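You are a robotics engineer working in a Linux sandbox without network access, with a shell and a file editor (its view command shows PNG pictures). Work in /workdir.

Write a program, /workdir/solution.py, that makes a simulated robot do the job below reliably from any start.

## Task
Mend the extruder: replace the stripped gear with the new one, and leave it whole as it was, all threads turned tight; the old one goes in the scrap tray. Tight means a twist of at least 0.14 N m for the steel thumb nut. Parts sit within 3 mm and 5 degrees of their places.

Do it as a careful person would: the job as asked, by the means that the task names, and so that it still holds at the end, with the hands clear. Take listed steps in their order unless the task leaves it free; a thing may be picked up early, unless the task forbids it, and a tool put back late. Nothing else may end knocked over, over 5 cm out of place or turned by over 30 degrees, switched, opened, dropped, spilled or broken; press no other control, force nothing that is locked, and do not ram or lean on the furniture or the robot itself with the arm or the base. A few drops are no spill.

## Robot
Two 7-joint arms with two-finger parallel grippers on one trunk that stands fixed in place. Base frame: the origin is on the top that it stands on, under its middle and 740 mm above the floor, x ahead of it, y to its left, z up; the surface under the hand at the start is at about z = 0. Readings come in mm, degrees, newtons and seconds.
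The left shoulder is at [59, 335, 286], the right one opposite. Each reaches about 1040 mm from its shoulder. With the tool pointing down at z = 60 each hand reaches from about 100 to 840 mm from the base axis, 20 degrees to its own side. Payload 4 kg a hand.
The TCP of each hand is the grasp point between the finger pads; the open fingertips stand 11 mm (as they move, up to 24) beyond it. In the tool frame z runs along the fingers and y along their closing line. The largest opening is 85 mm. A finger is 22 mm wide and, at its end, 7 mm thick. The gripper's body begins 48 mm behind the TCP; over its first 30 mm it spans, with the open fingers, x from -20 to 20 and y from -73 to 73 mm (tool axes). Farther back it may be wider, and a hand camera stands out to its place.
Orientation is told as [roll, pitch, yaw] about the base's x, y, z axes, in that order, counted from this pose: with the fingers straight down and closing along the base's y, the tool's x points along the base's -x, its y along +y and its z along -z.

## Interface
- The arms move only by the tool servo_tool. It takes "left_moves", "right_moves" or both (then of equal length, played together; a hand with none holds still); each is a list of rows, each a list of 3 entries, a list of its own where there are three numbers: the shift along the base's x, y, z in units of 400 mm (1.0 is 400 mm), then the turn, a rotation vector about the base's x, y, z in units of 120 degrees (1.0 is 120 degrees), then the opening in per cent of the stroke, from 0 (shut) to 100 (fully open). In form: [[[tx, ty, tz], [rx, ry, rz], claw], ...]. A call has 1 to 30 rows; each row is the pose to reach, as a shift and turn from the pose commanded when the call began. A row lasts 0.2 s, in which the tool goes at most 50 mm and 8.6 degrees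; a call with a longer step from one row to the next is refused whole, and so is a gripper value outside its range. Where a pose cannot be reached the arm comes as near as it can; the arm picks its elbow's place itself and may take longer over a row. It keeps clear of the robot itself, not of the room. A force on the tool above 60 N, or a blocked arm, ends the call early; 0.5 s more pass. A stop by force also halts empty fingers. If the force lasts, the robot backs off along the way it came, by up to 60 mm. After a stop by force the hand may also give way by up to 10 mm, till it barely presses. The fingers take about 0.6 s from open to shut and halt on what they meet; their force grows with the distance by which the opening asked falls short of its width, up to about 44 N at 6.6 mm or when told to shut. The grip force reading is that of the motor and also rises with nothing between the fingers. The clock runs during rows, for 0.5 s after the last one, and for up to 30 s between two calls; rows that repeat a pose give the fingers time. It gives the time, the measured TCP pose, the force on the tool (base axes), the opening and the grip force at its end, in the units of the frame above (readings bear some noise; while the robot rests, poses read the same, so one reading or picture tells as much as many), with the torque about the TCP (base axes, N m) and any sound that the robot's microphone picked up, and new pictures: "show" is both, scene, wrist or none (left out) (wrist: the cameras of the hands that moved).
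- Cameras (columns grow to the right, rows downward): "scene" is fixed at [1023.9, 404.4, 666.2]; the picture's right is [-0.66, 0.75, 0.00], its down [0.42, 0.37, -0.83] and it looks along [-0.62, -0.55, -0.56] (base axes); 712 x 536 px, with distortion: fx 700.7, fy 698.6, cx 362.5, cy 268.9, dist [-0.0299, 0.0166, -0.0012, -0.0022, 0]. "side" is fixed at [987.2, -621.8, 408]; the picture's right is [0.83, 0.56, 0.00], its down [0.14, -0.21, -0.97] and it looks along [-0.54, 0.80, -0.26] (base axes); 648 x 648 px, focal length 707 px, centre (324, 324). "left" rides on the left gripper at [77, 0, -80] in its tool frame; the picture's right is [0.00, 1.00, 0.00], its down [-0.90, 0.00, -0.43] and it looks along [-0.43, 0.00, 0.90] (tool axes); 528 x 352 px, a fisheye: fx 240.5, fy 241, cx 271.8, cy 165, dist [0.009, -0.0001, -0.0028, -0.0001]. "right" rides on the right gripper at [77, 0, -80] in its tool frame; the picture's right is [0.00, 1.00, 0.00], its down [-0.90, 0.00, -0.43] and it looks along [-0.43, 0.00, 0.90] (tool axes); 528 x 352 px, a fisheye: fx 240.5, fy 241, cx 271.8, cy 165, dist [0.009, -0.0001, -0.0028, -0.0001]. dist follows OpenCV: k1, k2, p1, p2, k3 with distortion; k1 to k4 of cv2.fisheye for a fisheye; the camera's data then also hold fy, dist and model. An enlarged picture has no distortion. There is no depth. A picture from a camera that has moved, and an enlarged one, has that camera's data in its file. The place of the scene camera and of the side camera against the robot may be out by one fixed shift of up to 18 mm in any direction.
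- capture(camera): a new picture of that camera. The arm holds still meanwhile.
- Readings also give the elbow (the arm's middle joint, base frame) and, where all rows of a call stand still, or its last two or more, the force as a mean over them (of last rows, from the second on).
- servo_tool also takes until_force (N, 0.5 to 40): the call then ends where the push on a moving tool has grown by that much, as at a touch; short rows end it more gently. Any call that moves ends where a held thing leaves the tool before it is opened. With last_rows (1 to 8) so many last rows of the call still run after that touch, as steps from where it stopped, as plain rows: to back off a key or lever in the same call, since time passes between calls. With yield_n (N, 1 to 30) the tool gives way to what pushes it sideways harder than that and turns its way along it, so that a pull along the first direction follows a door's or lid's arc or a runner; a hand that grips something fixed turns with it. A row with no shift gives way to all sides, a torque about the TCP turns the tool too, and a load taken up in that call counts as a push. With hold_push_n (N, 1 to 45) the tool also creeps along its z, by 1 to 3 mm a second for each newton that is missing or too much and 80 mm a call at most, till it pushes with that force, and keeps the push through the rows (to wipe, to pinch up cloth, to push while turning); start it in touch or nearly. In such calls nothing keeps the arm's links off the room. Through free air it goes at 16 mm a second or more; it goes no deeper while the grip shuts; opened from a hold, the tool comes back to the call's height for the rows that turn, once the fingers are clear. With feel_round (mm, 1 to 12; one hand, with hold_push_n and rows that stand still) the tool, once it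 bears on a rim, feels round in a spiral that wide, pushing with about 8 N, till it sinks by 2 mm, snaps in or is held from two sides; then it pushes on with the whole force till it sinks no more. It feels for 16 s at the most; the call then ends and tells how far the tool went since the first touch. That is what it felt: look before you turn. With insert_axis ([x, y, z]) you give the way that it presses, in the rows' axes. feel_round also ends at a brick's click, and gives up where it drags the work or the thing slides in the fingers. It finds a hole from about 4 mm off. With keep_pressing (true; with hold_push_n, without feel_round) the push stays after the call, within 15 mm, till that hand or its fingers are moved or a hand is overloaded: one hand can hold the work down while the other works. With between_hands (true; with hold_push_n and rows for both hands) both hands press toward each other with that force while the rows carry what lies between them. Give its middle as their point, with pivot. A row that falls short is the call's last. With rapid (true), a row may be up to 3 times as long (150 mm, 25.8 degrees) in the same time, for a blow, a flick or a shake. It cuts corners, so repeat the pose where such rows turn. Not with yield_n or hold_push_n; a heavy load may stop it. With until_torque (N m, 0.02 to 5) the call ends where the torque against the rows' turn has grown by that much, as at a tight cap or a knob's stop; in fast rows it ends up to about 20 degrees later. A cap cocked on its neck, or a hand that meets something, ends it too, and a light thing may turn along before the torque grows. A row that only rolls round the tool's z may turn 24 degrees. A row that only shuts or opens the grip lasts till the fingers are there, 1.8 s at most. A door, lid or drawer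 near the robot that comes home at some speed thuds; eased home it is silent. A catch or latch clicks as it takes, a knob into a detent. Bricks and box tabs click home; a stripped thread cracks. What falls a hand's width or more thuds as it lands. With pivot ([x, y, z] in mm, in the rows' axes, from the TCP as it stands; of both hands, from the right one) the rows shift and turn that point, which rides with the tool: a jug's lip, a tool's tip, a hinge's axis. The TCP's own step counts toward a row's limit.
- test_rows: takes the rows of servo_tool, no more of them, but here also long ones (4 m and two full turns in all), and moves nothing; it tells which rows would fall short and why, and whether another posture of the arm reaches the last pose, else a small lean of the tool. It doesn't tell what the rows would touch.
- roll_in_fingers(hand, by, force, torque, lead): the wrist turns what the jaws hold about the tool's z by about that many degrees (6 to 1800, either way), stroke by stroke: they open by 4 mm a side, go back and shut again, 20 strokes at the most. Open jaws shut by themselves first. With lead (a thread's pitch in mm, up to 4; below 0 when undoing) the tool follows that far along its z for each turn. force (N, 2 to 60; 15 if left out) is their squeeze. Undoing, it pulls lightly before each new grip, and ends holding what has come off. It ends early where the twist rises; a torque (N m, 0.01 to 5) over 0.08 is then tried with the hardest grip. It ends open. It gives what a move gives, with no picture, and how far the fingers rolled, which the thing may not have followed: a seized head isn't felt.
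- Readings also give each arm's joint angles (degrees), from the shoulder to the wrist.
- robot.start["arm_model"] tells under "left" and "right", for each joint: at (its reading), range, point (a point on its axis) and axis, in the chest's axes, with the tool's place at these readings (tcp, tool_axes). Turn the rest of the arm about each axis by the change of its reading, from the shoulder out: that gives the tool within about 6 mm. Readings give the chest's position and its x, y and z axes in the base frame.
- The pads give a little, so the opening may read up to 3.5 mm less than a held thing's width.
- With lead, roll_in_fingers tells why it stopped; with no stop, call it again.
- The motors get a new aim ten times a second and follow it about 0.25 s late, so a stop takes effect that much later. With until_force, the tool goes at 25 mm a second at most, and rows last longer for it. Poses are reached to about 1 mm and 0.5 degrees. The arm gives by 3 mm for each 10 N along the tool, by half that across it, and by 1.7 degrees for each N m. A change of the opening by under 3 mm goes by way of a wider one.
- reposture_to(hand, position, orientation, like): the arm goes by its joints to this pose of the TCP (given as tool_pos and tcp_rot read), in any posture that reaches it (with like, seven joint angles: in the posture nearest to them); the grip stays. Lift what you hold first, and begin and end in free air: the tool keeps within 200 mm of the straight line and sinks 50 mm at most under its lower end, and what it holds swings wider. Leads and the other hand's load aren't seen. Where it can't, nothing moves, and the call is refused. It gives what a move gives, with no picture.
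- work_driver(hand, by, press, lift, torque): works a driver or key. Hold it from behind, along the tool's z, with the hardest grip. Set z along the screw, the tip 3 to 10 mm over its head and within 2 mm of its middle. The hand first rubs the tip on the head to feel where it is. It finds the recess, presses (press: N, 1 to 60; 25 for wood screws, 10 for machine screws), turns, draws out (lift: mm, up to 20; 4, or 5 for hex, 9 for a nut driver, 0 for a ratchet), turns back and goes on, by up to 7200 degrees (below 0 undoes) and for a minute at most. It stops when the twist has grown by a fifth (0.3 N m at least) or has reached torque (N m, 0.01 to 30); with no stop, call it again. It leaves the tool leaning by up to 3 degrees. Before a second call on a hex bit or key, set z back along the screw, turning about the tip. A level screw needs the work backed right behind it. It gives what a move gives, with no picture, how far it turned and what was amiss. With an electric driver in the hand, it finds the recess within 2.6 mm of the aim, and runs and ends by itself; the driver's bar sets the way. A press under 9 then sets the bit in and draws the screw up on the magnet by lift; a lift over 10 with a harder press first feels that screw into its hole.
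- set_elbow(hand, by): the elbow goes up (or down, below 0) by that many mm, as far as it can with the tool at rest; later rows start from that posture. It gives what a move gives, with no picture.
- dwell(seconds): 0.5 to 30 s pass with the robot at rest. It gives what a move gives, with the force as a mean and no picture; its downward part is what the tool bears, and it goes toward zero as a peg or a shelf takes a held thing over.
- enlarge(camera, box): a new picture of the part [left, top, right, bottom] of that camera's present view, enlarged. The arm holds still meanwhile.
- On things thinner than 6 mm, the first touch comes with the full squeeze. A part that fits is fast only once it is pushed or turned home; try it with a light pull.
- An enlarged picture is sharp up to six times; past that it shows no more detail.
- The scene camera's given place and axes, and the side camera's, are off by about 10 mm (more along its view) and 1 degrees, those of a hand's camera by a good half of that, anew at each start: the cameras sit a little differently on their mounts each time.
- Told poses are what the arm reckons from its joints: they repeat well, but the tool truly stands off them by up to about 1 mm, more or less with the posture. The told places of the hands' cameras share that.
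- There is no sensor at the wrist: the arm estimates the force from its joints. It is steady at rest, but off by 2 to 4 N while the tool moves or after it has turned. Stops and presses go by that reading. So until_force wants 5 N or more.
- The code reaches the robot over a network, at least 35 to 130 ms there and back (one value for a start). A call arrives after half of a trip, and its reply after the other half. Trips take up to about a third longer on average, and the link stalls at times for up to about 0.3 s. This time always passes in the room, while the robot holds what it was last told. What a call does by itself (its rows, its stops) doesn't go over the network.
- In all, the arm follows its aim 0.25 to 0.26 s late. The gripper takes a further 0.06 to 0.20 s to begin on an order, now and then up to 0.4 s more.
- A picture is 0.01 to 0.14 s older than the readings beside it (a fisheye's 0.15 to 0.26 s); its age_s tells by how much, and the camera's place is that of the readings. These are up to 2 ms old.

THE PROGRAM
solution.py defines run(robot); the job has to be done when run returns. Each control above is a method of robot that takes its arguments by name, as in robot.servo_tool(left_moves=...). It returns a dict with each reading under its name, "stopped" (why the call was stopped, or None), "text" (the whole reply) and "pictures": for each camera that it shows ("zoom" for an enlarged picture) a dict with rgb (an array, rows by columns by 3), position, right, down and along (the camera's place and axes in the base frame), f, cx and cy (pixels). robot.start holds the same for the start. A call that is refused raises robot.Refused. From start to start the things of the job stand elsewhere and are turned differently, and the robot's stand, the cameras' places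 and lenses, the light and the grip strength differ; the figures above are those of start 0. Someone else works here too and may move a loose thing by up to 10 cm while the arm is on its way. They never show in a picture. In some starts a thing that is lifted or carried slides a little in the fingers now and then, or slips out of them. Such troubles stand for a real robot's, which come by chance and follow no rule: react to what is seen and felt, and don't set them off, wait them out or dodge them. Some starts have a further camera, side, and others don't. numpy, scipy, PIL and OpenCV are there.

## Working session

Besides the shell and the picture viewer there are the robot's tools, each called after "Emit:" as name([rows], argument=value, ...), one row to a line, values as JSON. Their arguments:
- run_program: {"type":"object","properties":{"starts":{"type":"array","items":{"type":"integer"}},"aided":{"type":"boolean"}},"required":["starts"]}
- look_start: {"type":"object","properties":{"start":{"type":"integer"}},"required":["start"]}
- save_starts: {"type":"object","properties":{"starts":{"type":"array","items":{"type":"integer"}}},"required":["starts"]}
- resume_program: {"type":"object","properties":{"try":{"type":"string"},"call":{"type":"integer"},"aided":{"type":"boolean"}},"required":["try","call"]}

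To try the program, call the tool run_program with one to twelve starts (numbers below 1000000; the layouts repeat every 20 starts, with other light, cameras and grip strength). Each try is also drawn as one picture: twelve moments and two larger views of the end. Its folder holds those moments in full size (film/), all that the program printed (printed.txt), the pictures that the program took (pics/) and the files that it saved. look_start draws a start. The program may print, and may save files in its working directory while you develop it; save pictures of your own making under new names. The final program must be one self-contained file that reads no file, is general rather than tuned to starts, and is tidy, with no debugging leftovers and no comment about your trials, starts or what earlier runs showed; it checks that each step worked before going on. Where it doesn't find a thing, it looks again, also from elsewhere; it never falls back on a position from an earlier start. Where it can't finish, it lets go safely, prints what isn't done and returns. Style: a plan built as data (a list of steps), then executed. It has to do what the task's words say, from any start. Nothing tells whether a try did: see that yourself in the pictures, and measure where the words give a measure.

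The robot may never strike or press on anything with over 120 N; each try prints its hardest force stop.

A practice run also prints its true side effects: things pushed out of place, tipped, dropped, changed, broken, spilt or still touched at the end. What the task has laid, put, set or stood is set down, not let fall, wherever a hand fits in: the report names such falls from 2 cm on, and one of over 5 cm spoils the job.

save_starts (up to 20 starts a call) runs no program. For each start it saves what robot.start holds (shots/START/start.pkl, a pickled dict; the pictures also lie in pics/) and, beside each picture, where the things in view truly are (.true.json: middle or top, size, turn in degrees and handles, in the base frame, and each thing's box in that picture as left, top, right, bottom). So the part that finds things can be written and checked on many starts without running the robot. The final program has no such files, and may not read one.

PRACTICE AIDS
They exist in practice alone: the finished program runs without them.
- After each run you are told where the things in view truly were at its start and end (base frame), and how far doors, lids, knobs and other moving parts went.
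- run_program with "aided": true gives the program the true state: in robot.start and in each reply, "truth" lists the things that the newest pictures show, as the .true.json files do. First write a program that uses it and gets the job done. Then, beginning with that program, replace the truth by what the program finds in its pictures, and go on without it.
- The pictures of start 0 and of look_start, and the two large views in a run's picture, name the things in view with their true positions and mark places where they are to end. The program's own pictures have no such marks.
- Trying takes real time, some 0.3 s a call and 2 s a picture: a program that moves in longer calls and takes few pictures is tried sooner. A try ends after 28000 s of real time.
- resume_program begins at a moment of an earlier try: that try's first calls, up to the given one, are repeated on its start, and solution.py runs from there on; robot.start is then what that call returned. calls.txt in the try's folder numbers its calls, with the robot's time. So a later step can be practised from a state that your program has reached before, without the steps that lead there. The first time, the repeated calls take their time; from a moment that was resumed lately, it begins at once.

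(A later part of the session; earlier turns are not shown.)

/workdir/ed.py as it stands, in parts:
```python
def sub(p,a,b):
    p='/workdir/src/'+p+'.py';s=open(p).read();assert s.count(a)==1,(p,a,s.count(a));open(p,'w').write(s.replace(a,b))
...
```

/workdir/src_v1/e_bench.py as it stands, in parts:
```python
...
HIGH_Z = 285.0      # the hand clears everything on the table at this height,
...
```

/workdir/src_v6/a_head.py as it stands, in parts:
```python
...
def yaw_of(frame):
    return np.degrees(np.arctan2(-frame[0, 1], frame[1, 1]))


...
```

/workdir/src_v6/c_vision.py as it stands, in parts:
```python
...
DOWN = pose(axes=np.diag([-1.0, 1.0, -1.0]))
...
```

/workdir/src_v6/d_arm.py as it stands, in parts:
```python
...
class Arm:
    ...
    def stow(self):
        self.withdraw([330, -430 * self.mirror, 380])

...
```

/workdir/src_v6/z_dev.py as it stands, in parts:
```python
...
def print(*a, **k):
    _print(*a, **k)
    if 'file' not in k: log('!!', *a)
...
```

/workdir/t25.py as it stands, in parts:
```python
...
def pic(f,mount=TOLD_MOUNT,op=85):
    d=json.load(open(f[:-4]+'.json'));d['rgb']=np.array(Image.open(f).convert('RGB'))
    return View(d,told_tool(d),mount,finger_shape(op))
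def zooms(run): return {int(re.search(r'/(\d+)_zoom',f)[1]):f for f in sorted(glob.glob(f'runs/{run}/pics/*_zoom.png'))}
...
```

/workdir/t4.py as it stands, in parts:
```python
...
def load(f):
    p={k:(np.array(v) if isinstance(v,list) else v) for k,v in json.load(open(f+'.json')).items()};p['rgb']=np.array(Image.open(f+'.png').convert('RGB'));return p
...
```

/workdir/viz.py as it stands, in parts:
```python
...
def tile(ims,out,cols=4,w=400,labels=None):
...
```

View /workdir/runs/048_start136/film.png

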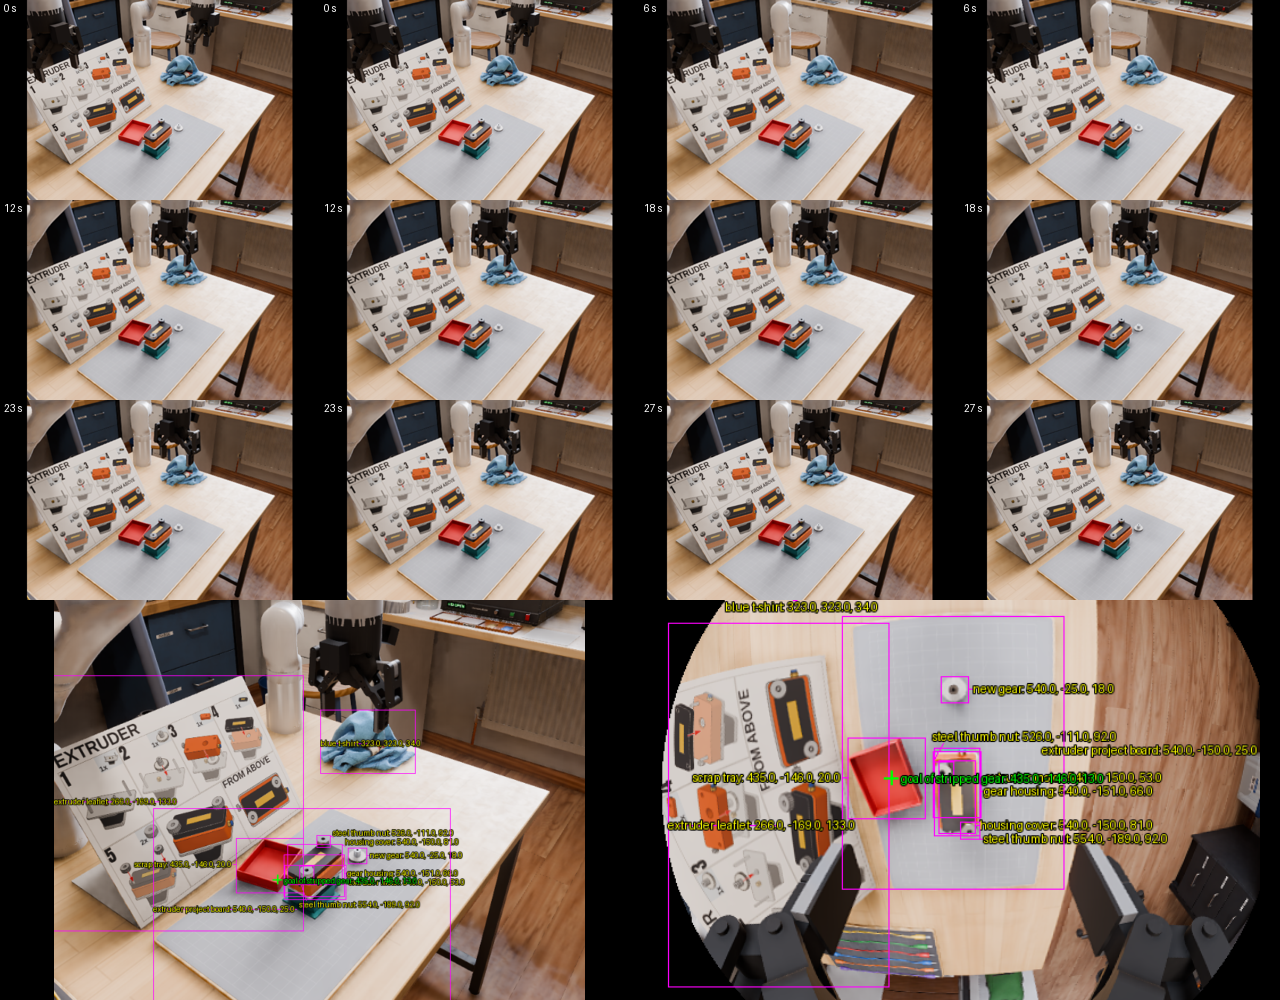

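```bash
cd /workdir && sed -n '/def recover/,/^    def /p;/^Step\|^class Step/,$p' src/f_job.py; grep -n "withdraw\|stow" src/*.py; python - <<'EOF'
import glob,pickle,numpy as np
for f in sorted(glob.glob('/workdir/shots/*/start.pkl'),key=lambda f:int(f.split('/')[-2])):
    s=pickle.load(open(f,'rb'))
    print(f.split('/')[-2],*[(np.round(s[h+'_tool_pos']).astype(int).tolist(),np.round(s[h+'_joint angles']).astype(int).tolist()) for h in ('right','left')])
print(s['arm_model']['right']['range'])
EOF
```

```text
class Step:
    aim: str
    action: str
    part: str = None


PLAN = [
    Step("find the extruder", "find_extruder"),
    Step("find the scrap tray", "find", "tray"),
    Step("find the new gear", "find", "new gear"),
    Step("undo the first thumb nut", "take_off", "first nut"),
    Step("undo the second thumb nut", "take_off", "second nut"),
    Step("take off the cover", "take_off", "cover"),
    Step("take off the gear housing", "take_off", "housing"),
    Step("put the stripped gear in the scrap tray", "scrap", "old gear"),
    Step("fit the new gear", "put_on", "new gear"),
    Step("put the gear housing back", "put_on", "housing"),
    Step("put the cover back", "put_on", "cover"),
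    Step("screw the second thumb nut tight", "screw_on", "second nut"),
    Step("screw the first thumb nut tight", "screw_on", "first nut"),
    Step("see that the stripped gear is still in the scrap tray", "scrap", "old gear"),
    Step("bring the hand clear", "stand_clear"),
]
WAYS_OUT = [Step("set down what is held", "free_hand"), Step("let go", "abandon")]
ATTEMPTS = 5


def carry_out(job, step):
    """Do a step, over again if need be. Tells whether it is done."""
    parts = [job.parts[step.part]] if step.part else []
    for attempt in range(ATTEMPTS):
        try:
            if attempt:
                job.free_hand()
            getattr(job, step.action)(*parts)
            return True
        except (Trouble, job.robot.Refused) as trouble:
            print(f"{step.aim}: {trouble}")
    return False


def run(robot):
    job = Job(robot)
    for number, step in enumerate(PLAN):
        if not carry_out(job, step):
            for way in WAYS_OUT:
                if carry_out(job, way):
                    break
            print("Not done: " + "; ".join(rest.aim for rest in PLAN[number:]))
            return
    print("The extruder is mended.")
src/d_arm.py:108:    def withdraw(self, place):
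src/d_arm.py:120:    def stow(self):
src/d_arm.py:121:        self.withdraw([330, -430 * self.mirror, 380])
src/e_bench.py:468:            self.helper.stow()
src/e_bench.py:494:            taker.stow()
src/e_bench.py:500:        giver.stow()
src/e_bench.py:501:        taker.withdraw(self.motor.frame[:3, 3] + [-100, -190 * taker.mirror, HIGH_Z])
src/f_job.py:31:        self.helper.stow()
src/f_job.py:36:            self.arm.stow()
0 ([409, -210, 372], [-33, 20, -74, 85, 19, 89, 140]) ([418, 191, 291], [-8, 15, -37, 95, 10, 73, 149])
1 ([477, -261, 276], [-34, 34, -71, 90, 32, 80, 140]) ([446, 114, 316], [1, 24, -42, 81, 16, 81, 136])
2 ([437, -142, 272], [1, 21, -36, 91, 13, 72, 141]) ([479, 258, 288], [-23, 24, -47, 88, 18, 76, 154])
3 ([426, -172, 269], [-11, 21, -47, 96, 16, 71, 141]) ([423, 180, 330], [-2, 14, -31, 88, 7, 80, 150])
4 ([429, -165, 344], [-8, 18, -45, 84, 12, 83, 144]) ([489, 238, 302], [-29, 35, -72, 84, 33, 85, 138])
5 ([429, -165, 277], [-8, 20, -44, 94, 15, 72, 141]) ([428, 168, 302], [-12, 20, -49, 90, 15, 77, 141])
6 ([419, -188, 284], [-18, 20, -54, 96, 17, 73, 141]) ([447, 108, 317], [8, 22, -32, 81, 12, 80, 140])
7 ([417, -194, 363], [-18, 15, -51, 85, 12, 86, 147]) ([424, 179, 309], [-7, 16, -38, 91, 10, 76, 147])
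8 ([481, -252, 274], [-32, 34, -69, 89, 32, 79, 139]) ([430, 161, 368], [-3, 16, -37, 80, 10, 87, 146])
9 ([494, -225, 280], [-25, 34, -64, 85, 30, 80, 139]) ([429, 164, 330], [-5, 17, -39, 86, 11, 81, 145])
10 ([372, -269, 347], [119, -31, 72, 100, 29, 90, 132]) ([451, 86, 273], [13, 25, -29, 84, 12, 74, 137])
11 ([423, -181, 359], [-14, 16, -48, 84, 12, 86, 146]) ([432, 159, 352], [-3, 17, -39, 82, 11, 85, 145])
12 ([423, -182, 367], [-14, 16, -50, 82, 12, 87, 145]) ([419, 190, 356], [-4, 12, -33, 86, 7, 84, 152])
13 ([473, -267, 282], [-37, 36, -77, 90, 36, 82, 137]) ([357, 118, 360], [14, 8, -26, 88, 4, 84, 141])
14 ([497, -220, 282], [-23, 33, -62, 84, 29, 80, 140]) ([355, 125, 376], [15, 7, -23, 87, 3, 87, 142])
15 ([421, -186, 376], [-14, 15, -47, 81, 11, 88, 147]) ([404, 219, 364], [-4, 8, -25, 88, 3, 85, 158])
16 ([457, -294, 344], [-44, 31, -81, 84, 31, 90, 144]) ([454, 73, 377], [21, 23, -20, 66, 8, 92, 141])
17 ([498, -219, 270], [-20, 31, -55, 86, 26, 77, 143]) ([427, 171, 277], [-8, 19, -42, 94, 13, 72, 143])
18 ([499, -216, 292], [-22, 33, -62, 82, 29, 82, 140]) ([361, 106, 359], [18, 10, -23, 87, 4, 84, 139])
19 ([437, -142, 355], [4, 18, -32, 79, 10, 86, 144]) ([428, 166, 308], [-2, 17, -35, 90, 10, 77, 146])
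113 ([474, -266, 338], [-36, 35, -81, 82, 34, 92, 138]) ([444, 118, 304], [10, 21, -28, 84, 10, 78, 142])
[[-175.0, 175.0], [-126.0, 126.0], [-175.0, 175.0], [2.0, 145.0], [-175.0, 175.0], [-117.0, 117.0], [-175.0, 175.0]]
```

```bash
cd /workdir && cat > e.py <<'EOF'
from ed import *
sub('f_job','''        self.helper.stow()
        self.cruise_z = HIGH_Z
''','''        self.helper.stow()
        self.arm.stow()
        self.cruise_z = HIGH_Z
''')
EOF
python e.py
cat > t39.py <<'EOF'
from t25 import *
Z=zooms('047_start143');N=list(Z)
ims=[];lab=[]
for n in N[-12:]:
    ims.append(np.array(Image.open(Z[n]).convert('RGB')));v=pic(Z[n]);lab.append('%d %s y%.0f'%(n,np.round(v.tool[:3,3]).astype(int),yaw_of(v.tool@DOWN)))
viz.tile(ims,'pics/a.png',4,370,lab);print(N)
EOF
timeout 100 python t39.py; sed -n 116,225p src/e_bench.py
```

```text
[8, 9, 13, 14, 18, 19, 23, 24, 28, 32, 34, 38, 42, 44, 48, 52, 56, 60, 64, 68, 69, 72, 76, 77, 79, 83, 87, 90, 125, 127, 131, 134, 162, 163, 165, 168, 169, 171, 174, 175, 177, 178, 179, 180, 184, 185, 186, 190, 191, 192, 195, 196, 198, 199, 200, 203, 204, 206, 207, 208, 211, 212, 214, 215, 218, 219, 222, 225, 228, 231, 242, 244, 247, 250, 260, 262, 264, 268, 271, 275, 283, 285, 287, 292, 295, 305, 307, 308, 310, 313, 316, 321, 328, 331, 334, 335, 337, 340, 343, 347, 355, 358, 361, 362, 364, 367, 370, 374, 382, 385, 388, 389, 391, 394, 398, 401, 402, 404, 407, 412, 415, 416, 418, 421, 425, 428, 429, 431, 434, 438, 441, 442, 444, 448, 452]
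    def look_at(self, part, frame, margin=12.0):
        return self.arm.look(apply(frame, hull(part.lie.shape)), margin)

    def fit_near(self, view, part, guess, reach, loose=False, lie=None):
        """The part as one view shows it, within reach of a guess. If loose, its height and tilt are open too."""
        lie = lie or part.lie
        around, teeth = self.screens(part), lie.shape[0].teeth

        def fit_among(start, changes, grain, freedom):
            if not teeth:
                return locate(view, lie.shape, start, changes, grain, freedom, around=around)
            toothless = view.reduced(0.9 * view.scale(start))
            rough = locate(toothless, lie.shape, start, changes, grain, freedom, fine=False, around=around)
            phases = grid(span(3.2, 0.4), span(3.2, 0.4), rz=span(160 / teeth, 40 / teeth))
            return locate(view, lie.shape, rough.frame, phases, 0.6, freedom, rough.frame, 2, around=around)

        grain = float(np.clip(reach / 8, 0.7, 2.0))
        shifts, turns = span(reach, grain), span(max(3, reach / 2), 1.5) if lie.period else [0]
        depths = span(MOUNT_ERROR, 6) if self.motor.frame is None else [0]
        fit = fit_among(guess, grid(shifts, shifts, depths, rz=turns), grain, [3, 3, 5 * loose, 0, 0, 3])
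        if loose and fit.score < 0.8 and not part.is_a(NUT) and not is_tipped(lie.shape):
            shifts, tilts = span(5, 1) if teeth else span(3, 1.5), span(32, 4)
            changes = grid(shifts, shifts, rx=tilts, ry=tilts)
            leaning = fit_among(fit.frame, changes, 1.0, [3, 3, 5, 4, 4, 3])
            fit = leaning if leaning.score > fit.score + 0.12 else fit
        return replace(fit, lie=lie)

    def likenesses(self, view, lie, place, reach, count):
        """The poses within reach of a place, at any yaw, in which a view looks most like a part lying so."""
        size = lie.shape[0].half_y
        grain = float(np.clip(size / 9, 1.5, 5))
        yaws, turns = [0], np.arange(0, lie.period, 8 if size > 20 else 15) if lie.period else [0]
        if is_tipped(lie.shape):
            grain = min(grain, reach / 18)
            yaws, turns = np.arange(0, 360, min(12 * grain, 15)), [0]
        changes = grid(span(reach, grain), span(reach, grain), rz=turns)
        view = view.reduced(0.4 * grain * view.scale(pose(place)))
        fits = [fit for yaw in yaws for fit in
                best_poses(view, lie.shape, pose(place, yaw), changes, grain, count, fine=False, everywhere=True)]
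        return [fit.frame for fit in sorted(fits, key=lambda fit: -fit.score)[:count]]

    def mistaken(self, view, part, fit):
        """Whether what was seen is on the leaflet, inside the extruder, another part, or of the wrong colour."""
        if self.motor.frame is None:
            return False
        if fit.frame[0, 3] < self.motor.frame[0, 3] + LEAFLET_X:
            return True
        if clearance(apply(fit.frame, [0, 0, top_of(fit.lie.shape)]), self.screens(part)) < -2.6:
            return True
        alike = [other for other in self.others(part)
                 if other.lies is part.lies or (part.is_a(NUT) and other.is_a(GEAR) and not self.seated(other))]
        if any(apart(other.frame, fit.frame) < 12 for other in alike):
            return True
        if part.is_a(NUT) and is_tipped(fit.lie.shape):
            return not steel_wheel_shows(view, fit.lie.shape[0], fit.frame)
        face = fit.lie.shape[0].outline(fit.lie.shape[0].high, False)[0]
        red, green, blue = view.colours(fit.frame, 0.85 * face + 0.15 * face.mean(0))
        glare = red > 240
        if part is self.tray:
            return np.mean(glare | (red > 1.25 * green + 5)) < 0.8
        if part.is_a(COVER):
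            return np.mean(np.abs(red - blue) < 0.3 * (red + blue)) < 0.6
        if self.on_posts(part, fit.frame) or np.mean(glare) > 0.5:
            return False
        if part.is_a(GEAR):
            return (np.median(blue) < 0.72 * np.median(red)) != (part.name == "old gear")
        return part.is_a(HOUSING) and np.mean(glare | (red > blue + 15)) < 0.6

    def recognise(self, view, part, guess):
        """The part as a close view shows it near a guess; if it has fallen, in whichever way it lies."""
        fits = [self.fit_near(view, part, guess.frame, reach, True, guess.lie) for reach in (3, 10)]
        for lie in part.lies if part.fallen else ():
            for frame in self.likenesses(view, lie, guess.frame[:3, 3], 15, 12 if is_tipped(lie.shape) else 2):
                fits.append(self.fit_near(view, part, frame, 6, True, lie))
        return best_fit([fit for fit in fits if not self.mistaken(view, part, fit)] + [replace(guess, score=0.0)])

    def measure(self, part, guess, yaw=WORK_YAW):
        """A part near a guess, as seen from above and, in doubt, also aslant from the side away from the motor."""
        outward = np.angle(complex(*(self.motor.frame - guess.frame)[:2, 3]), deg=True) * self.arm.mirror
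        looks = []
        for yaw, back in ((yaw, 55), (np.clip(wrap(outward + 140), -150, 150) - 140, 0)):
            self.stand_over(part.top(guess.frame), yaw, back)
            view = self.look_at(part, guess.frame, 20 if part.fallen else 12)
            looks.append((self.recognise(view, part, guess), view))
            if looks[0][0].score > SURE or (looks[0][0].score < 0.7 * SEEN and not part.fallen):
                break
        fit, view = max(looks, key=lambda look: look[0].score)
        drop = min((fit.frame[2, 3] - floor for floor in self.floors(part, fit.frame)), key=abs)
        if abs(drop) < part.depth_error and tilt_of(fit.frame) < 3:
            height = [0, 0, top_of(fit.lie.shape)]
            top = apply(fit.frame, height)
            level = pose(top - drop * view.sight(top) - height, yaw_of(fit.frame))
            fit.frame = refine([view], fit.lie.shape, level, 3 * LEVEL, (0.6, 0.4), around=self.screens(part)).frame
        return fit

    def spot(self, part, place):
        """The best likeness of a part in a wide view round a place, after a close look at it."""
        view = self.arm.look(place + hull([disc(125, 0, 0)]), 0)
        fits = [self.fit_near(view, part, frame, max(2.0, lie.shape[0].half_y / 9), lie=lie)
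                for lie in (part.lies if part.fallen else part.lies[:1])
                for frame in self.likenesses(view, lie, place, 130, 8)]
        fits = [fit for fit in fits if fit.score > 0.5 * SEEN and not self.mistaken(view, part, fit)]
        best = Fit(None, 0.0)
        for _ in range(5 if part.fallen else 3):
            if fits and best.score < SURE:
                guess = best_fit(fits)
                fits = [fit for fit in fits if apart(fit.frame, guess.frame) > 8]
                best = best_fit([best, self.recognise(self.look_at(part, guess.frame, 20), part, guess)])
        return best
```

View /workdir/pics/a.png

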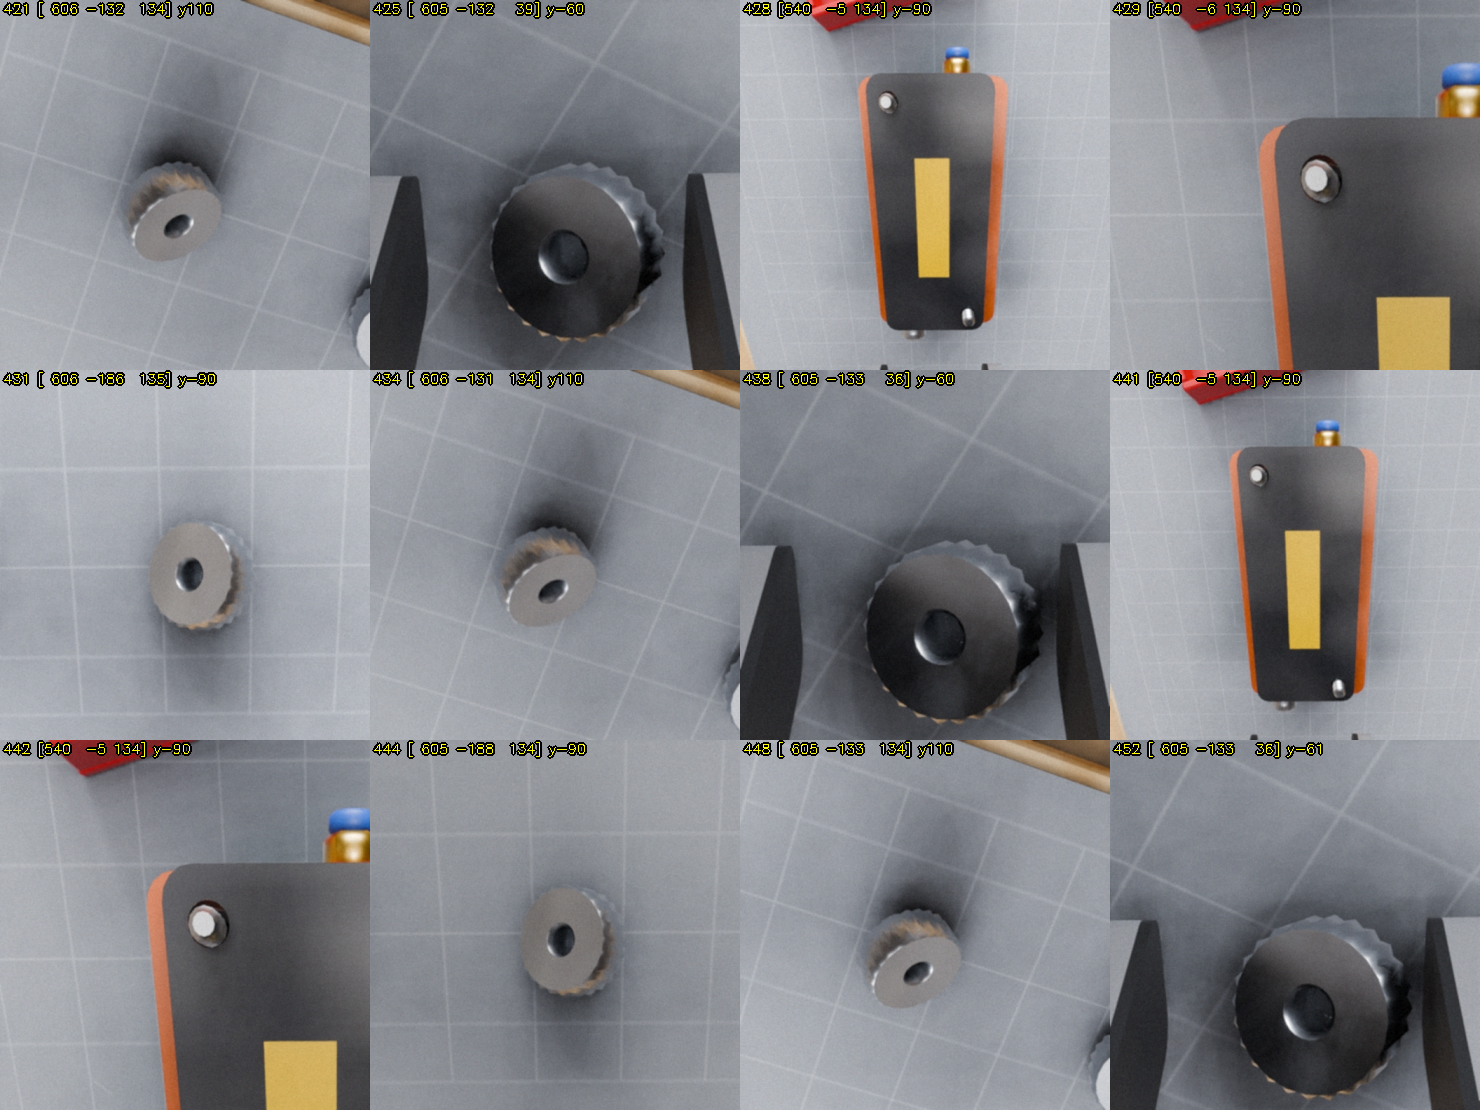

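```bash
cd /workdir; cat > t39.py <<'EOF'
from t25 import *
Z=zooms('047_start143');N=list(Z)
ims=[];lab=[]
for n in [n for n in N if 162<=n<=247 and n not in (174,177,178,179,180,184,185,186)][:30]:
    ims.append(np.array(Image.open(Z[n]).convert('RGB')));v=pic(Z[n]);lab.append('%d %s y%.0f'%(n,np.round(v.tool[:3,3]).astype(int),yaw_of(v.tool@DOWN)))
viz.tile(ims,'pics/a.png',6,250,lab)
EOF
timeout 100 python t39.py; cat src/b_models.py
```

```text
# ---------------------------------------------------------------- shapes

@dataclass
class Prism:
    """An upright prism on a rectangle with round corners. Without height it is a mark or a hole's rim."""
    half_x: float
    half_y: float
    corner: float
    low: float
    high: float
    x: float = 0.0
    y: float = 0.0
    teeth: int = 0
    tooth: tuple = ()           # a tooth's corners: share of the pitch, and height over the outline
    sides: bool = False
    bulge: float = 0.0          # how far its side stands out from its rims
    weight: float = 1.0
    frame: np.ndarray = None    # its pose, if it is not upright

    def distance(self, points):
        """Signed distance of points from the solid."""
        if self.frame is not None:
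            points = apply(inverse(self.frame), points)
        dx = np.abs(points[..., 0] - self.x) - self.half_x + self.corner
        dy = np.abs(points[..., 1] - self.y) - self.half_y + self.corner
        level = np.hypot(np.maximum(dx, 0), np.maximum(dy, 0)) + np.minimum(np.maximum(dx, dy), 0) - self.corner
        upright = np.maximum(self.low - points[..., 2], points[..., 2] - self.high)
        return np.hypot(np.maximum(level, 0), np.maximum(upright, 0)) + np.minimum(np.maximum(level, upright), 0)

    def placed(self, points, tangents):
        frame = np.eye(4) if self.frame is None else self.frame
        return apply(frame, points), tangents @ frame[:3, :3].T

    def outline(self, z, fine=True):
        """Evenly spaced points round the outline at a height, and their tangents."""
        if self.teeth and fine:
            phase, height = np.transpose(self.tooth)
            radius = np.tile(self.half_x + height, self.teeth)
            angle = (np.arange(self.teeth)[:, None] + phase).ravel() * 2 * np.pi / self.teeth
            corners = np.c_[radius * np.cos(angle), radius * np.sin(angle)]
        else:
            angle = np.radians((np.arange(4)[:, None] * 90 + np.linspace(0.01, 89.99, 24)).ravel())
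            rays = np.c_[np.cos(angle), np.sin(angle)]
            ring = rays * self.corner + np.sign(rays) * [self.half_x - self.corner, self.half_y - self.corner]
            ring = np.vstack([ring, ring[:1]])
            along = np.r_[0, np.cumsum(np.linalg.norm(np.diff(ring, axis=0), axis=1))]
            stops = np.linspace(0, along[-1], int(20 + along[-1] / 3), endpoint=False)
            stops = (stops[:, None] + [0.0, 0.1]).ravel()
            corners = np.c_[np.interp(stops, along, ring[:, 0]), np.interp(stops, along, ring[:, 1])]
        corners = np.c_[corners + [self.x, self.y], np.full(len(corners), z)]
        following = np.roll(corners, -1, axis=0)
        every = 1 if self.teeth and fine else 2
        return self.placed(((corners + following) / 2)[::every], unit(following - corners)[::every])

    def edges(self, eye, fine):
        """The upper rim, or both rims if it is not upright, and, if asked for, the side lines of a round prism."""
        lines = [self.outline(self.high, fine)]
        if self.frame is not None:
            lines.append(self.outline(self.low, fine))
            eye = apply(inverse(self.frame), eye)
        if self.sides:
            across = unit(np.array([eye[1] - self.y, self.x - eye[0], 0])) * (self.half_x + self.bulge)
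            axis = np.array([[self.x, self.y, z] for z in np.arange(self.high - 1.5, self.low, -1.5)])
            lines += [self.placed(axis + side, np.tile([0, 0, 1.0], (len(axis), 1))) for side in (across, -across)]
        return [np.vstack(column) for column in zip(*lines)]


def disc(radius, low, high, x=0.0, y=0.0, **options):
    return Prism(radius, radius, radius, low, high, x, y, **options)


def moved(shape, x, y, z=0.0):
    return [replace(prism, x=prism.x + x, y=prism.y + y, low=prism.low + z, high=prism.high + z) for prism in shape]


def hull(shape):
    return np.vstack([prism.outline(z, False)[0] for prism in shape for z in (prism.low, prism.high)])


def top_of(shape):
    return max(prism.high if prism.frame is None else hull([prism])[:, 2].max() for prism in shape)


def tipped(shape, vector, middle):
    """A shape turned about a point of its axis, which comes over the origin, and set on the ground."""
    frame = pose(axes=turn(vector)) @ pose([0, 0, -middle])
    frame = shifted(frame, [0, 0, shape[0].bulge - apply(frame, hull(shape))[:, 2].min()])
    return [replace(prism, frame=frame) for prism in shape]


def is_tipped(shape):
    return shape[0].frame is not None


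def clearance(points, solids):
    """The least distance of points from any of the (shape, pose) pairs."""
    local = [(shape, apply(inverse(frame), points)) for shape, frame in solids]
    return min((prism.distance(near).min() for shape, near in local for prism in shape), default=np.inf)


BOARD_Z = 9.0
TRAY_FLOOR = 4.0
PLATE_Z = 55.0
GEAR_Z = 56.7
COVER_Z = 77.0
NUT_Z = 86.0
THREAD_START_Z = 91.0
PIN_TOP = 73.8
STUD_TOP = 93.0
PITCH = 0.8
PIN = (0.0, 12.0)
STUDS = ((14.0, -39.0), (-14.0, 39.0))

# Edges as the camera sees them. A part's origin is the middle of its foot; the motor's lies on the table.
GEAR_TEETH = dict(teeth=40, tooth=((-0.36, -1.0), (-0.14, 0.8), (0.14, 0.8), (0.36, -1.0)))
KNURL = dict(teeth=24, tooth=((0, 0.42), (0.25, 0), (0.5, -0.42), (0.75, 0)))
LABEL = [Prism(6.07, 22.07, 0.1, 9.2, 9.2, weight=1.5)]
COVER = [Prism(21, 47, 6, 0, 9)] + LABEL + [disc(3.25, 9, 9, x, y) for x, y in STUDS]
COVER_UNDERSIDE = COVER[:1] + [disc(3.2, 9, 9, -x, y) for x, y in STUDS]
HOUSING = ([Prism(26, 48, 5, 0, 22), disc(8.05, 22, 22, *PIN, weight=1.5)]
           + [disc(3.25, 22, 22, x, y) for x, y in STUDS])
HOUSING_UNDERSIDE = HOUSING[:1] + [Prism(19.4, 24.4, 1, 22, 22, y=7)] + [disc(3.15, 22, 22, -x, y) for x, y in STUDS]
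GEAR = [disc(16.25, 0, 5, **GEAR_TEETH), disc(6.42, 5, 18.5), disc(2.38, 18.5, 18.5, weight=1.5)]
GEAR_SIDE = [disc(16.3, 0, 5, sides=True, weight=0.6), disc(6.5, 5, 18.5, sides=True), disc(2.33, 0, 0)]
NUT = [disc(10.2, 4, 13), disc(3.42, 13, 13, weight=2.0)]
NUT_SIDE = [disc(10.2, 4.5, 13, sides=True, bulge=0.6), disc(5.4, 0, 4.5, sides=True, weight=2.5),
            disc(2.82, 0, 0, weight=0.5), disc(3.42, 13, 13, weight=0.5)]
NUT_UNDERSIDE = [disc(9.95, 0, 9, **KNURL), disc(5.75, 9, 13, weight=1.5), disc(2.82, 13, 13, weight=1.5)]
TRAY = [Prism(40, 50, 1, 22, 22), Prism(37, 47, 1, 22, 22)]
PIN_POST = [disc(2.05, 56.3, PIN_TOP - 1.5, sides=True), disc(1.15, PIN_TOP, PIN_TOP), disc(5.05, PLATE_Z, 56.3)]
STUD_POST = [disc(2.47, COVER_Z, STUD_TOP - 1, sides=True), disc(1.57, STUD_TOP, STUD_TOP, weight=1.5)]
MOTOR = ([Prism(29, 49, 5, 52, 54.2, weight=1.5)] + moved(PIN_POST, *PIN)
         + [prism for stud in STUDS for prism in moved(STUD_POST, *stud)])
EXTRUDER = (COVER[:2] + moved(HOUSING[:1], 0, 0, PLATE_Z - COVER_Z)
            + [prism for stud in STUDS for prism in moved(NUT, *stud, NUT_Z - COVER_Z)])

# Solids that the hand keeps clear of.
BOARD = Prism(140, 230, 1, -500, 500)
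MOTOR_BODY = ([Prism(30, 50, 3, 50, PLATE_Z), Prism(28, 28, 1, 0, 50, y=-10), Prism(37, 37, 1, 0, 15, y=-10),
               disc(5.5, 0, 63, y=-10)] + [disc(2.5, 0, STUD_TOP, *stud) for stud in STUDS])
HOUSING_BODY = [Prism(26, 59, 5, 0, 22)]
NUT_BODY = [disc(11, 0, 13)]
TRAY_BODY = [wall for side in (-1, 1)
             for wall in (Prism(40, 2, 1, 0, 22, y=48 * side), Prism(2, 50, 1, 0, 22, x=38 * side))]
LEAFLET_X = -165.0
LEAFLET_BODY = [Prism(100, 260, 1, 0, z + 25, x=-260 - z / 2) for z in range(0, 200, 25)]


@dataclass(eq=False)
class Lie:
    """A way in which a part can rest."""
    shape: list
    body: list
    period: float = 0.0             # it looks the same after this turn; 0 if round
    width: float = 0.0              # across the grip
    grip_z: float = 0.0             # the fingertips' height over its foot
    righting: tuple = (0, 0, 0)     # a turn after which it settles upright

    def grip(self, yaw, pitch=0.0, offset=0.0):
        """The tool's pose on the part."""
        tips = pose([0, offset, self.grip_z + 11 * abs(np.sin(np.radians(pitch)))], yaw)
        return tips @ pose(axes=turn([0, pitch, 0])) @ DOWN @ pose([0, 0, -fingertip(self.width)])

    def grips(self):
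        """Lists of (yaw, pitch, offset) at which the hand may take the part, the best list first."""
        if is_tipped(self.shape):
            return [[(90 * side, pitch * side, 0) for side in (-1, 1)] for pitch in (self.righting[0] / 2, 0, -18, 18)]
        pitches = (0, -8, 8, -16, 16, -24, 24, -32, 32)
        if self.period == 0:
            return [[(yaw, pitch, 0) for pitch in pitches for yaw in range(0, 360, 15)]]
        return [[(yaw, pitch, offset) for pitch in pitches for yaw in (-90, 90) for offset in offsets]
                for offsets in ((0,), (-18, 18), (-34, 34))]


FLIP = (0, 180, 0)


@dataclass(eq=False)
class Part:
    name: str
    lies: list                  # the first one is upright
    seat: tuple = None          # its place on the motor
    posts: tuple = ()           # the posts that it goes over
    post_top: float = STUD_TOP
    depth_error: float = 1.6    # how far out one view may be on its height
    lie: Lie = None             # how and
    frame: np.ndarray = None    # where it was last seen
    fallen: bool = False        # whether it may lie in any way

    def __post_init__(self):
        self.lie = self.upright = self.lies[0]

    def top(self, frame=None):
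        return apply(self.frame if frame is None else frame, [0, 0, top_of(self.lie.shape)])

    def is_a(self, shape):
        return self.upright.shape is shape


def list_parts():
    keeled_gear = tipped(GEAR_SIDE, [126, 0, 0], 2.5)
    gear = [Lie(GEAR, [disc(17, 0, 5), disc(6.5, 0, 18.5)], 0, 13, 6.8),
            Lie(keeled_gear, keeled_gear, 360, 33, 2, (-76, 0, 0))]
    rolling_nut = tipped(NUT_SIDE, [90, 0, 0], 4.5)
    nut = [Lie(NUT, NUT_BODY, 0, 22, 1.8), Lie(NUT_UNDERSIDE, NUT_BODY, 0, 11.5, 9.2, FLIP),
           Lie(rolling_nut, rolling_nut, 360, 22, 1.2, (-76, 0, 0))]
    housing = [Lie(HOUSING, HOUSING_BODY, 360, 52, 4), Lie(HOUSING_UNDERSIDE, HOUSING_BODY, 360, 52, 4, FLIP)]
    cover = [Lie(COVER, COVER[:1], 180, 42, 1.6), Lie(COVER_UNDERSIDE, COVER[:1], 180, 42, 1.6, FLIP)]
    parts = [Part("motor", [Lie(MOTOR, MOTOR_BODY, 360)], (0, 0, 0), depth_error=9),
             Part("old gear", gear, (*PIN, GEAR_Z), (PIN,), PIN_TOP, depth_error=4),
             Part("new gear", gear, (*PIN, GEAR_Z), (PIN,), PIN_TOP, depth_error=4),
             Part("housing", housing, (0, 0, PLATE_Z), STUDS),
             Part("cover", cover, (0, 0, COVER_Z), STUDS),
             Part("first nut", nut, (*STUDS[0], NUT_Z), STUDS[:1], depth_error=9),
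             Part("second nut", nut, (*STUDS[1], NUT_Z), STUDS[1:], depth_error=9),
             Part("tray", [Lie(TRAY, TRAY_BODY, 180)], depth_error=4)]
    return {part.name: part for part in parts}
```

View /workdir/pics/a.png

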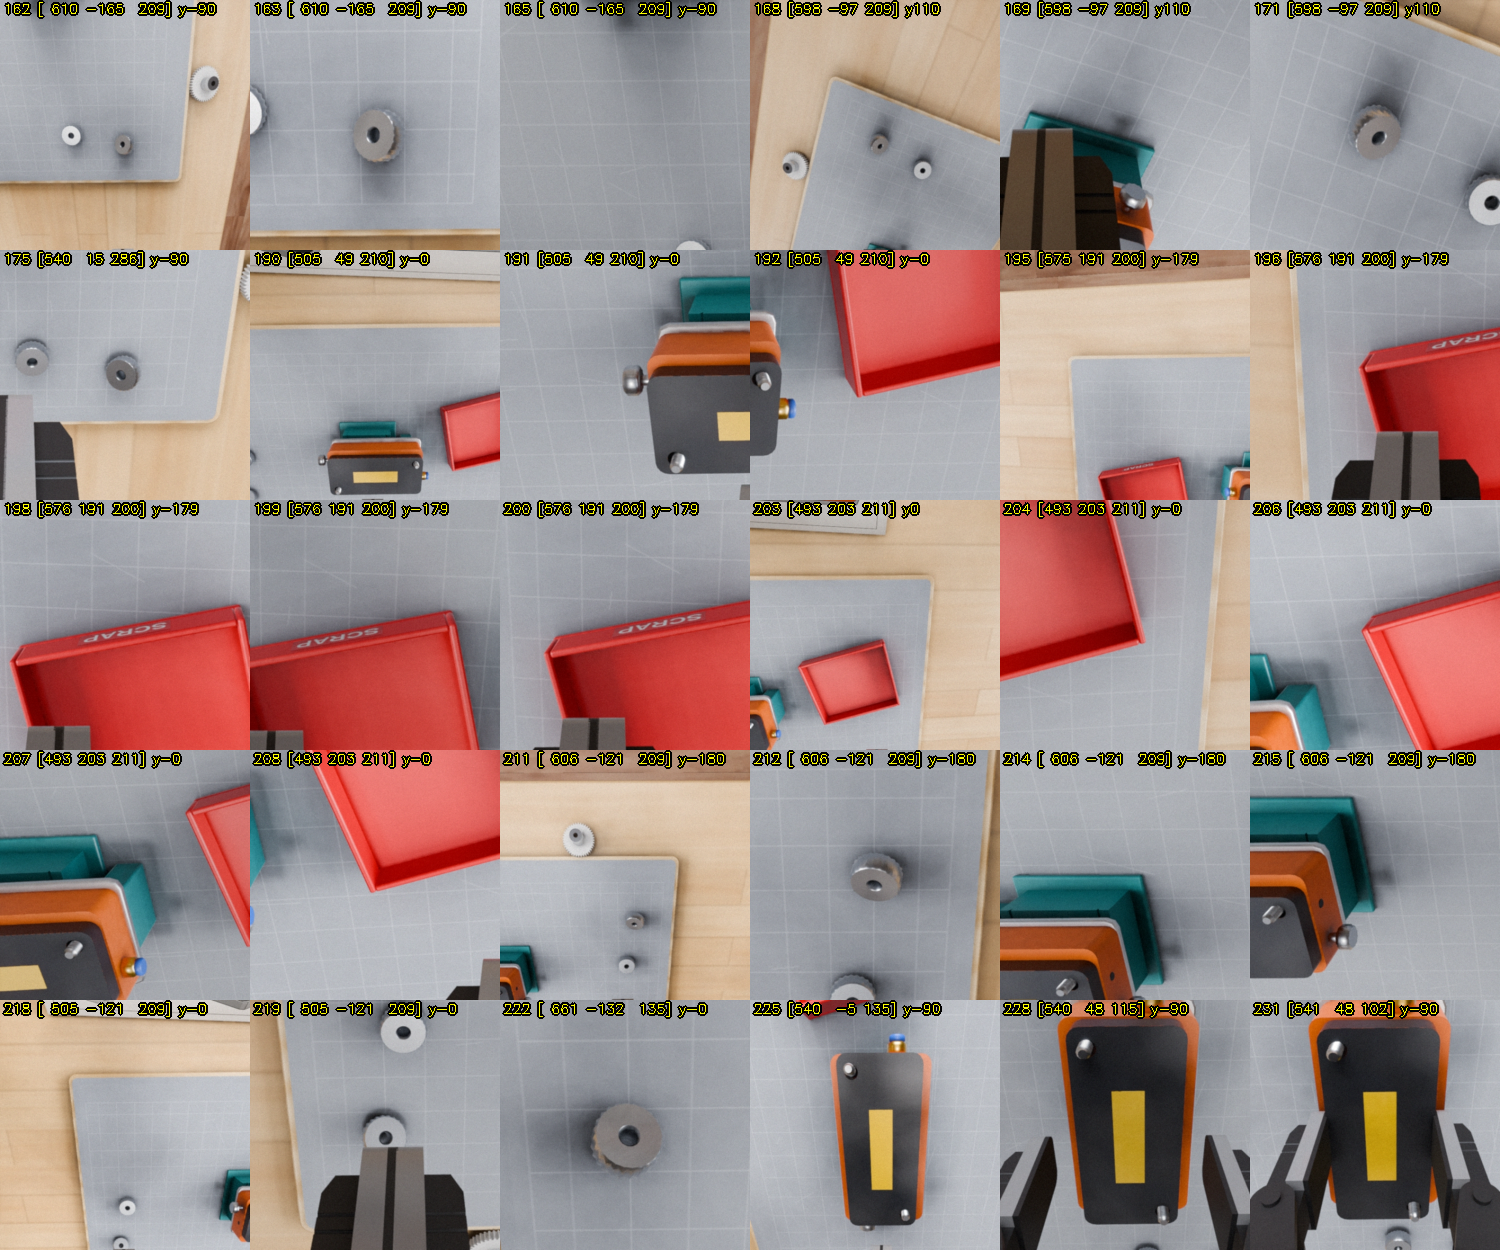

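```bash
cd /workdir && sed -n 47,252p src/c_vision.py
```

```text
def doubled(tangents):
    """The doubled angle of the normals to 2-D tangents, as unit vectors."""
    x, y = tangents[..., 0], tangents[..., 1]
    size = x * x + y * y + 1e-12
    return np.stack([(y * y - x * x) / size, -2 * x * y / size], -1)


class View:
    """A picture without distortion, with the pose of its camera."""

    def __init__(self, picture, tool, mount=TOLD_MOUNT, fingers=()):
        self.rgb = np.asarray(picture["rgb"], np.float32)
        self.focal = float(picture["f"])
        self.centre = np.array([picture["cx"] - 0.5, picture["cy"] - 0.5], np.float32)
        self.tool = tool
        self.camera = tool @ mount
        self.fingers = fingers
        self.fields = {}

    def pixels(self, local):
        return local[..., :2] / np.maximum(local[..., 2:], 1) * self.focal + self.centre

    def project(self, frame, points):
        return self.pixels(apply(inverse(self.camera) @ frame, points))

    def scale(self, frame):
        """Pixels to a millimetre at a pose."""
        return self.focal / max((inverse(self.camera) @ frame)[2, 3], 50.0)

    def sight(self, point):
        """The way from a point to the camera, for each millimetre of height."""
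        way = self.camera[:3, 3] - point
        return way / way[2]

    def reduced(self, factor):
        """The same view with pixels so many times as large."""
        size = int(len(self.rgb) / max(factor, 1))
        cx, cy = (self.centre + 0.5) * size / len(self.rgb)
        picture = dict(rgb=cv2.resize(self.rgb, (size, size), interpolation=cv2.INTER_AREA),
                       f=self.focal * size / len(self.rgb), cx=cx, cy=cy)
        return View(picture, self.tool, inverse(self.tool) @ self.camera, self.fingers)

    def field(self, blur):
        """Edge directions as doubled angles, with the edges' strength in units of the picture's grain."""
        level = max(0, int(round(2 * np.log2(blur))))
        if level not in self.fields:
            blur = 2 ** (level / 2)
            smooth = cv2.GaussianBlur(self.rgb, (0, 0), blur)
            gx, gy = (cv2.Sobel(smooth, cv2.CV_32F, dx, 1 - dx, scale=blur / 8) for dx in (1, 0))
            tensor = np.dstack([(gx * gx - gy * gy).sum(2), 2 * (gx * gy).sum(2)])
            size = np.linalg.norm(tensor, axis=2, keepdims=True)
            grain = float(np.clip(8 * np.median(size), 8, 40))
            self.fields[level] = tensor / grain, tensor / (size + grain)
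        return self.fields[level]

    def edges(self, shape, frame, fine=True, around=(), everywhere=False):
        """Points, tangents and weights of the shape's edges that can be seen from here."""
        eye = (inverse(frame) @ self.camera)[:3, 3]
        parts = [prism.edges(eye, fine) for prism in shape]
        points, tangents = (np.vstack(column) for column in zip(*parts))
        weights = np.concatenate([np.full(len(part[0]), prism.weight * (0.4 if prism.teeth and fine else 1))
                                  for prism, part in zip(shape, parts)])
        if is_tipped(shape):
            weights *= np.linalg.norm(np.cross(tangents, unit(eye - points)), axis=1)
        rays = points[:, None] + unit(eye - points)[:, None] * np.r_[0.6, 1.5:110:2][:, None]
        blockers = [(shape, rays)]
        seen = weights > 0
        if not everywhere:
            blockers += [(solid, apply(inverse(place) @ frame, rays))
                         for solid, place in [(self.fingers, self.tool), *around]]
            pixels = self.project(frame, points)
            seen &= ((pixels > 3) & (pixels < np.array(self.rgb.shape[1::-1]) - 4)).all(1)
        for solid, local in blockers:
            for prism in solid:
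                if prism.high > prism.low:
                    seen &= prism.distance(local).min(1) > -0.15
        return points[seen], tangents[seen], weights[seen]

    def match(self, edges, frames, blur, crosswise, least=0.0):
        """How well the picture's edges run along the model's, from -1 to 1, for each of many poses.

        If crosswise, both of the model's main directions must match, so that no straight edge passes for it.
        """
        points, tangents, weights = (np.float32(column) for column in edges)
        if len(points) < 8:
            return np.zeros(len(frames))
        groups = weights[:, None]
        if crosswise:
            middle = frames[len(frames) // 2]
            ways = doubled(self.project(middle, points + tangents) - self.project(middle, points))
            groups = groups * np.float32(1.01 + np.outer(ways @ unit(weights @ ways), [1, -1]))
        directions = self.field(blur)[1]
        scores = []
        for chunk in np.array_split(np.float32(inverse(self.camera) @ frames), len(frames) // 2000 + 1):
            axes = chunk[:, :3, :3].transpose(0, 2, 1)
            local = points @ axes + chunk[:, None, :3, 3]
            pixels = self.pixels(local)
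            wanted = doubled(self.pixels(local + tangents @ axes) - pixels)
            scores.append(np.einsum("mnk,mnk->mn", sample(directions, pixels), wanted) @ groups / groups.sum(0))
        scores = np.concatenate(scores)
        scores = np.sqrt(np.maximum(scores, 0).prod(1)) if crosswise else scores[:, 0]
        return scores * weights.sum() / max(weights.sum(), least)

    def trace(self, edges, frame, reach):
        """For each model point, the picture's edge within reach across it: pixel, normal and trust."""
        points, tangents, weights = edges
        scale = self.scale(frame)
        pixels = self.project(frame, points)
        along = unit(self.project(frame, points + 0.1 * tangents) - pixels)
        normals = np.c_[along[:, 1], -along[:, 0]]
        width = max(reach * scale, 1.5)
        offsets = span(width + 1, 1)
        strength = self.field(max(1.0, 0.15 * scale, width / 6))[0]
        profile = sample(strength, pixels[:, None] + normals[:, None] * offsets[:, None])
        profile = np.sqrt(np.maximum((profile * doubled(along)[:, None]).sum(2), 0))
        before, middle, after = profile[:, :-2], profile[:, 1:-1], profile[:, 2:]
        merit = np.where((middle >= before) & (middle > after), middle / (middle + 3), 0)
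        best = (merit * np.exp(-(offsets[1:-1] / width) ** 2)).argmax(1)
        before, middle, after, merit = (a[np.arange(len(best)), best] for a in (before, middle, after, merit))
        between = np.clip(0.5 * (before - after) / np.minimum(before - 2 * middle + after, -1e-6), -0.5, 0.5)
        trust = weights * (merit > 0) * middle ** 2 / (middle ** 2 + 1)
        return pixels + normals * (offsets[best + 1] + between)[:, None], normals, trust

    def colours(self, frame, points):
        """Red, green and blue at some points."""
        return sample(self.rgb, self.project(frame, points)[None])[0].T


@dataclass
class Fit:
    frame: np.ndarray
    score: float
    lie: Lie = None


def refine(views, shape, start, freedom, reaches=(1.5, 0.8, 0.4, 0.3), pivot=None, fine=True, around=()):
    """Fit a pose to the edges near it. freedom tells how far each of its six values is likely to be out."""
    pivot = pose(apply(start, [0, 0, top_of(shape)])) if pivot is None else pivot
    freedom = np.asarray(freedom, float)
    free = np.flatnonzero(freedom)
    seen = [(view, view.edges(shape, start, fine, around)) for view in views]
    seen = [(view, edges) for view, edges in seen if len(edges[0]) >= 12]
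    if not seen:
        return Fit(start, 0.0)
    change = np.zeros(6)
    for reach in reaches:
        frames = varied(start, change + np.vstack([np.zeros(6), 0.01 * np.eye(6)[free]]), pivot)
        rows, trusts = [], []
        for view, edges in seen:
            found, normals, trust = view.trace(edges, frames[0], reach)
            rows.append(np.stack([((view.project(frame, edges[0]) - found) * normals).sum(1) for frame in frames], 1)
                        / view.scale(start))
            trusts.append(trust)
        rows, trust = np.vstack(rows), np.concatenate(trusts)
        errors, slopes = rows[:, 0], (rows[:, 1:] - rows[:, :1]) / 0.01
        prior = (0.3 / freedom[free]) ** 2
        step = np.zeros(len(free))
        for _ in range(6):
            weighted = slopes.T * (trust / (1 + ((errors + slopes @ step) / (0.4 * reach)) ** 2))
            step = -np.linalg.solve(weighted @ slopes + np.diag(prior), weighted @ errors + prior * change[free])
        change[free] += step
    frame = varied(start, change, pivot)
    least = (0.75 if is_tipped(shape) else 0.4) * views[0].edges(shape, frame, fine, everywhere=True)[2].sum()
    scores = [view.match(edges, frame[None], max(1.0, 0.2 * view.scale(frame)), is_tipped(shape), least)[0]
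              for view, edges in seen]
    return Fit(frame, float(np.mean(scores)))


def best_poses(view, shape, start, changes, grain, count, pivot=None, **options):
    """The most promising distinct poses among changes to a pose, judged on edges blurred to grain.

    Without a pivot, turns are about the shape's top, and changes of height go along the line of sight.
    """
    slant = np.zeros(6)
    if pivot is None:
        pivot = pose(apply(start, [0, 0, top_of(shape)]))
        slant[:2] = view.sight(pivot[:3, 3])[:2]
    edges = view.edges(shape, start, **options)
    limit = int(np.clip(4e6 / len(changes), 50, 250))
    if len(edges[0]) > limit:
        keep = np.linspace(0, len(edges[0]) - 1, limit).astype(int)
        edges = [column[keep] for column in edges]
    frames = varied(start, changes + np.outer(changes[:, 2], slant), pivot)
    scores = view.match(edges, frames, max(1.0, 0.5 * grain * view.scale(start)), is_tipped(shape))
    lever = np.r_[1, 1, 1, np.full(3, np.radians(shape[0].half_y))]
    fits = []
    while len(fits) < count and scores.max() > -1:
        best = scores.argmax()
        fits.append(Fit(frames[best], float(scores[best])))
        scores[np.linalg.norm((changes - changes[best]) * lever, axis=1) < 2.5 * grain] = -1
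    return fits


def best_fit(fits):
    return max(fits, key=lambda fit: fit.score)


def locate(view, shape, start, changes, grain, freedom, pivot=None, count=4, **options):
    """Search the changes to a pose, then refine the most promising ones."""
    fits = best_poses(view, shape, start, changes, grain, count, pivot, **options)
    reaches = (1.2 * grain, 0.7 * grain, min(0.5, 0.5 * grain), 0.3)
    axes = np.eye(3) if pivot is None else pivot[:3, :3]
    return best_fit([refine([view], shape, fit.frame, freedom, reaches,
                            pose(apply(fit.frame, [0, 0, top_of(shape)]), axes=axes), **options) for fit in fits])
```

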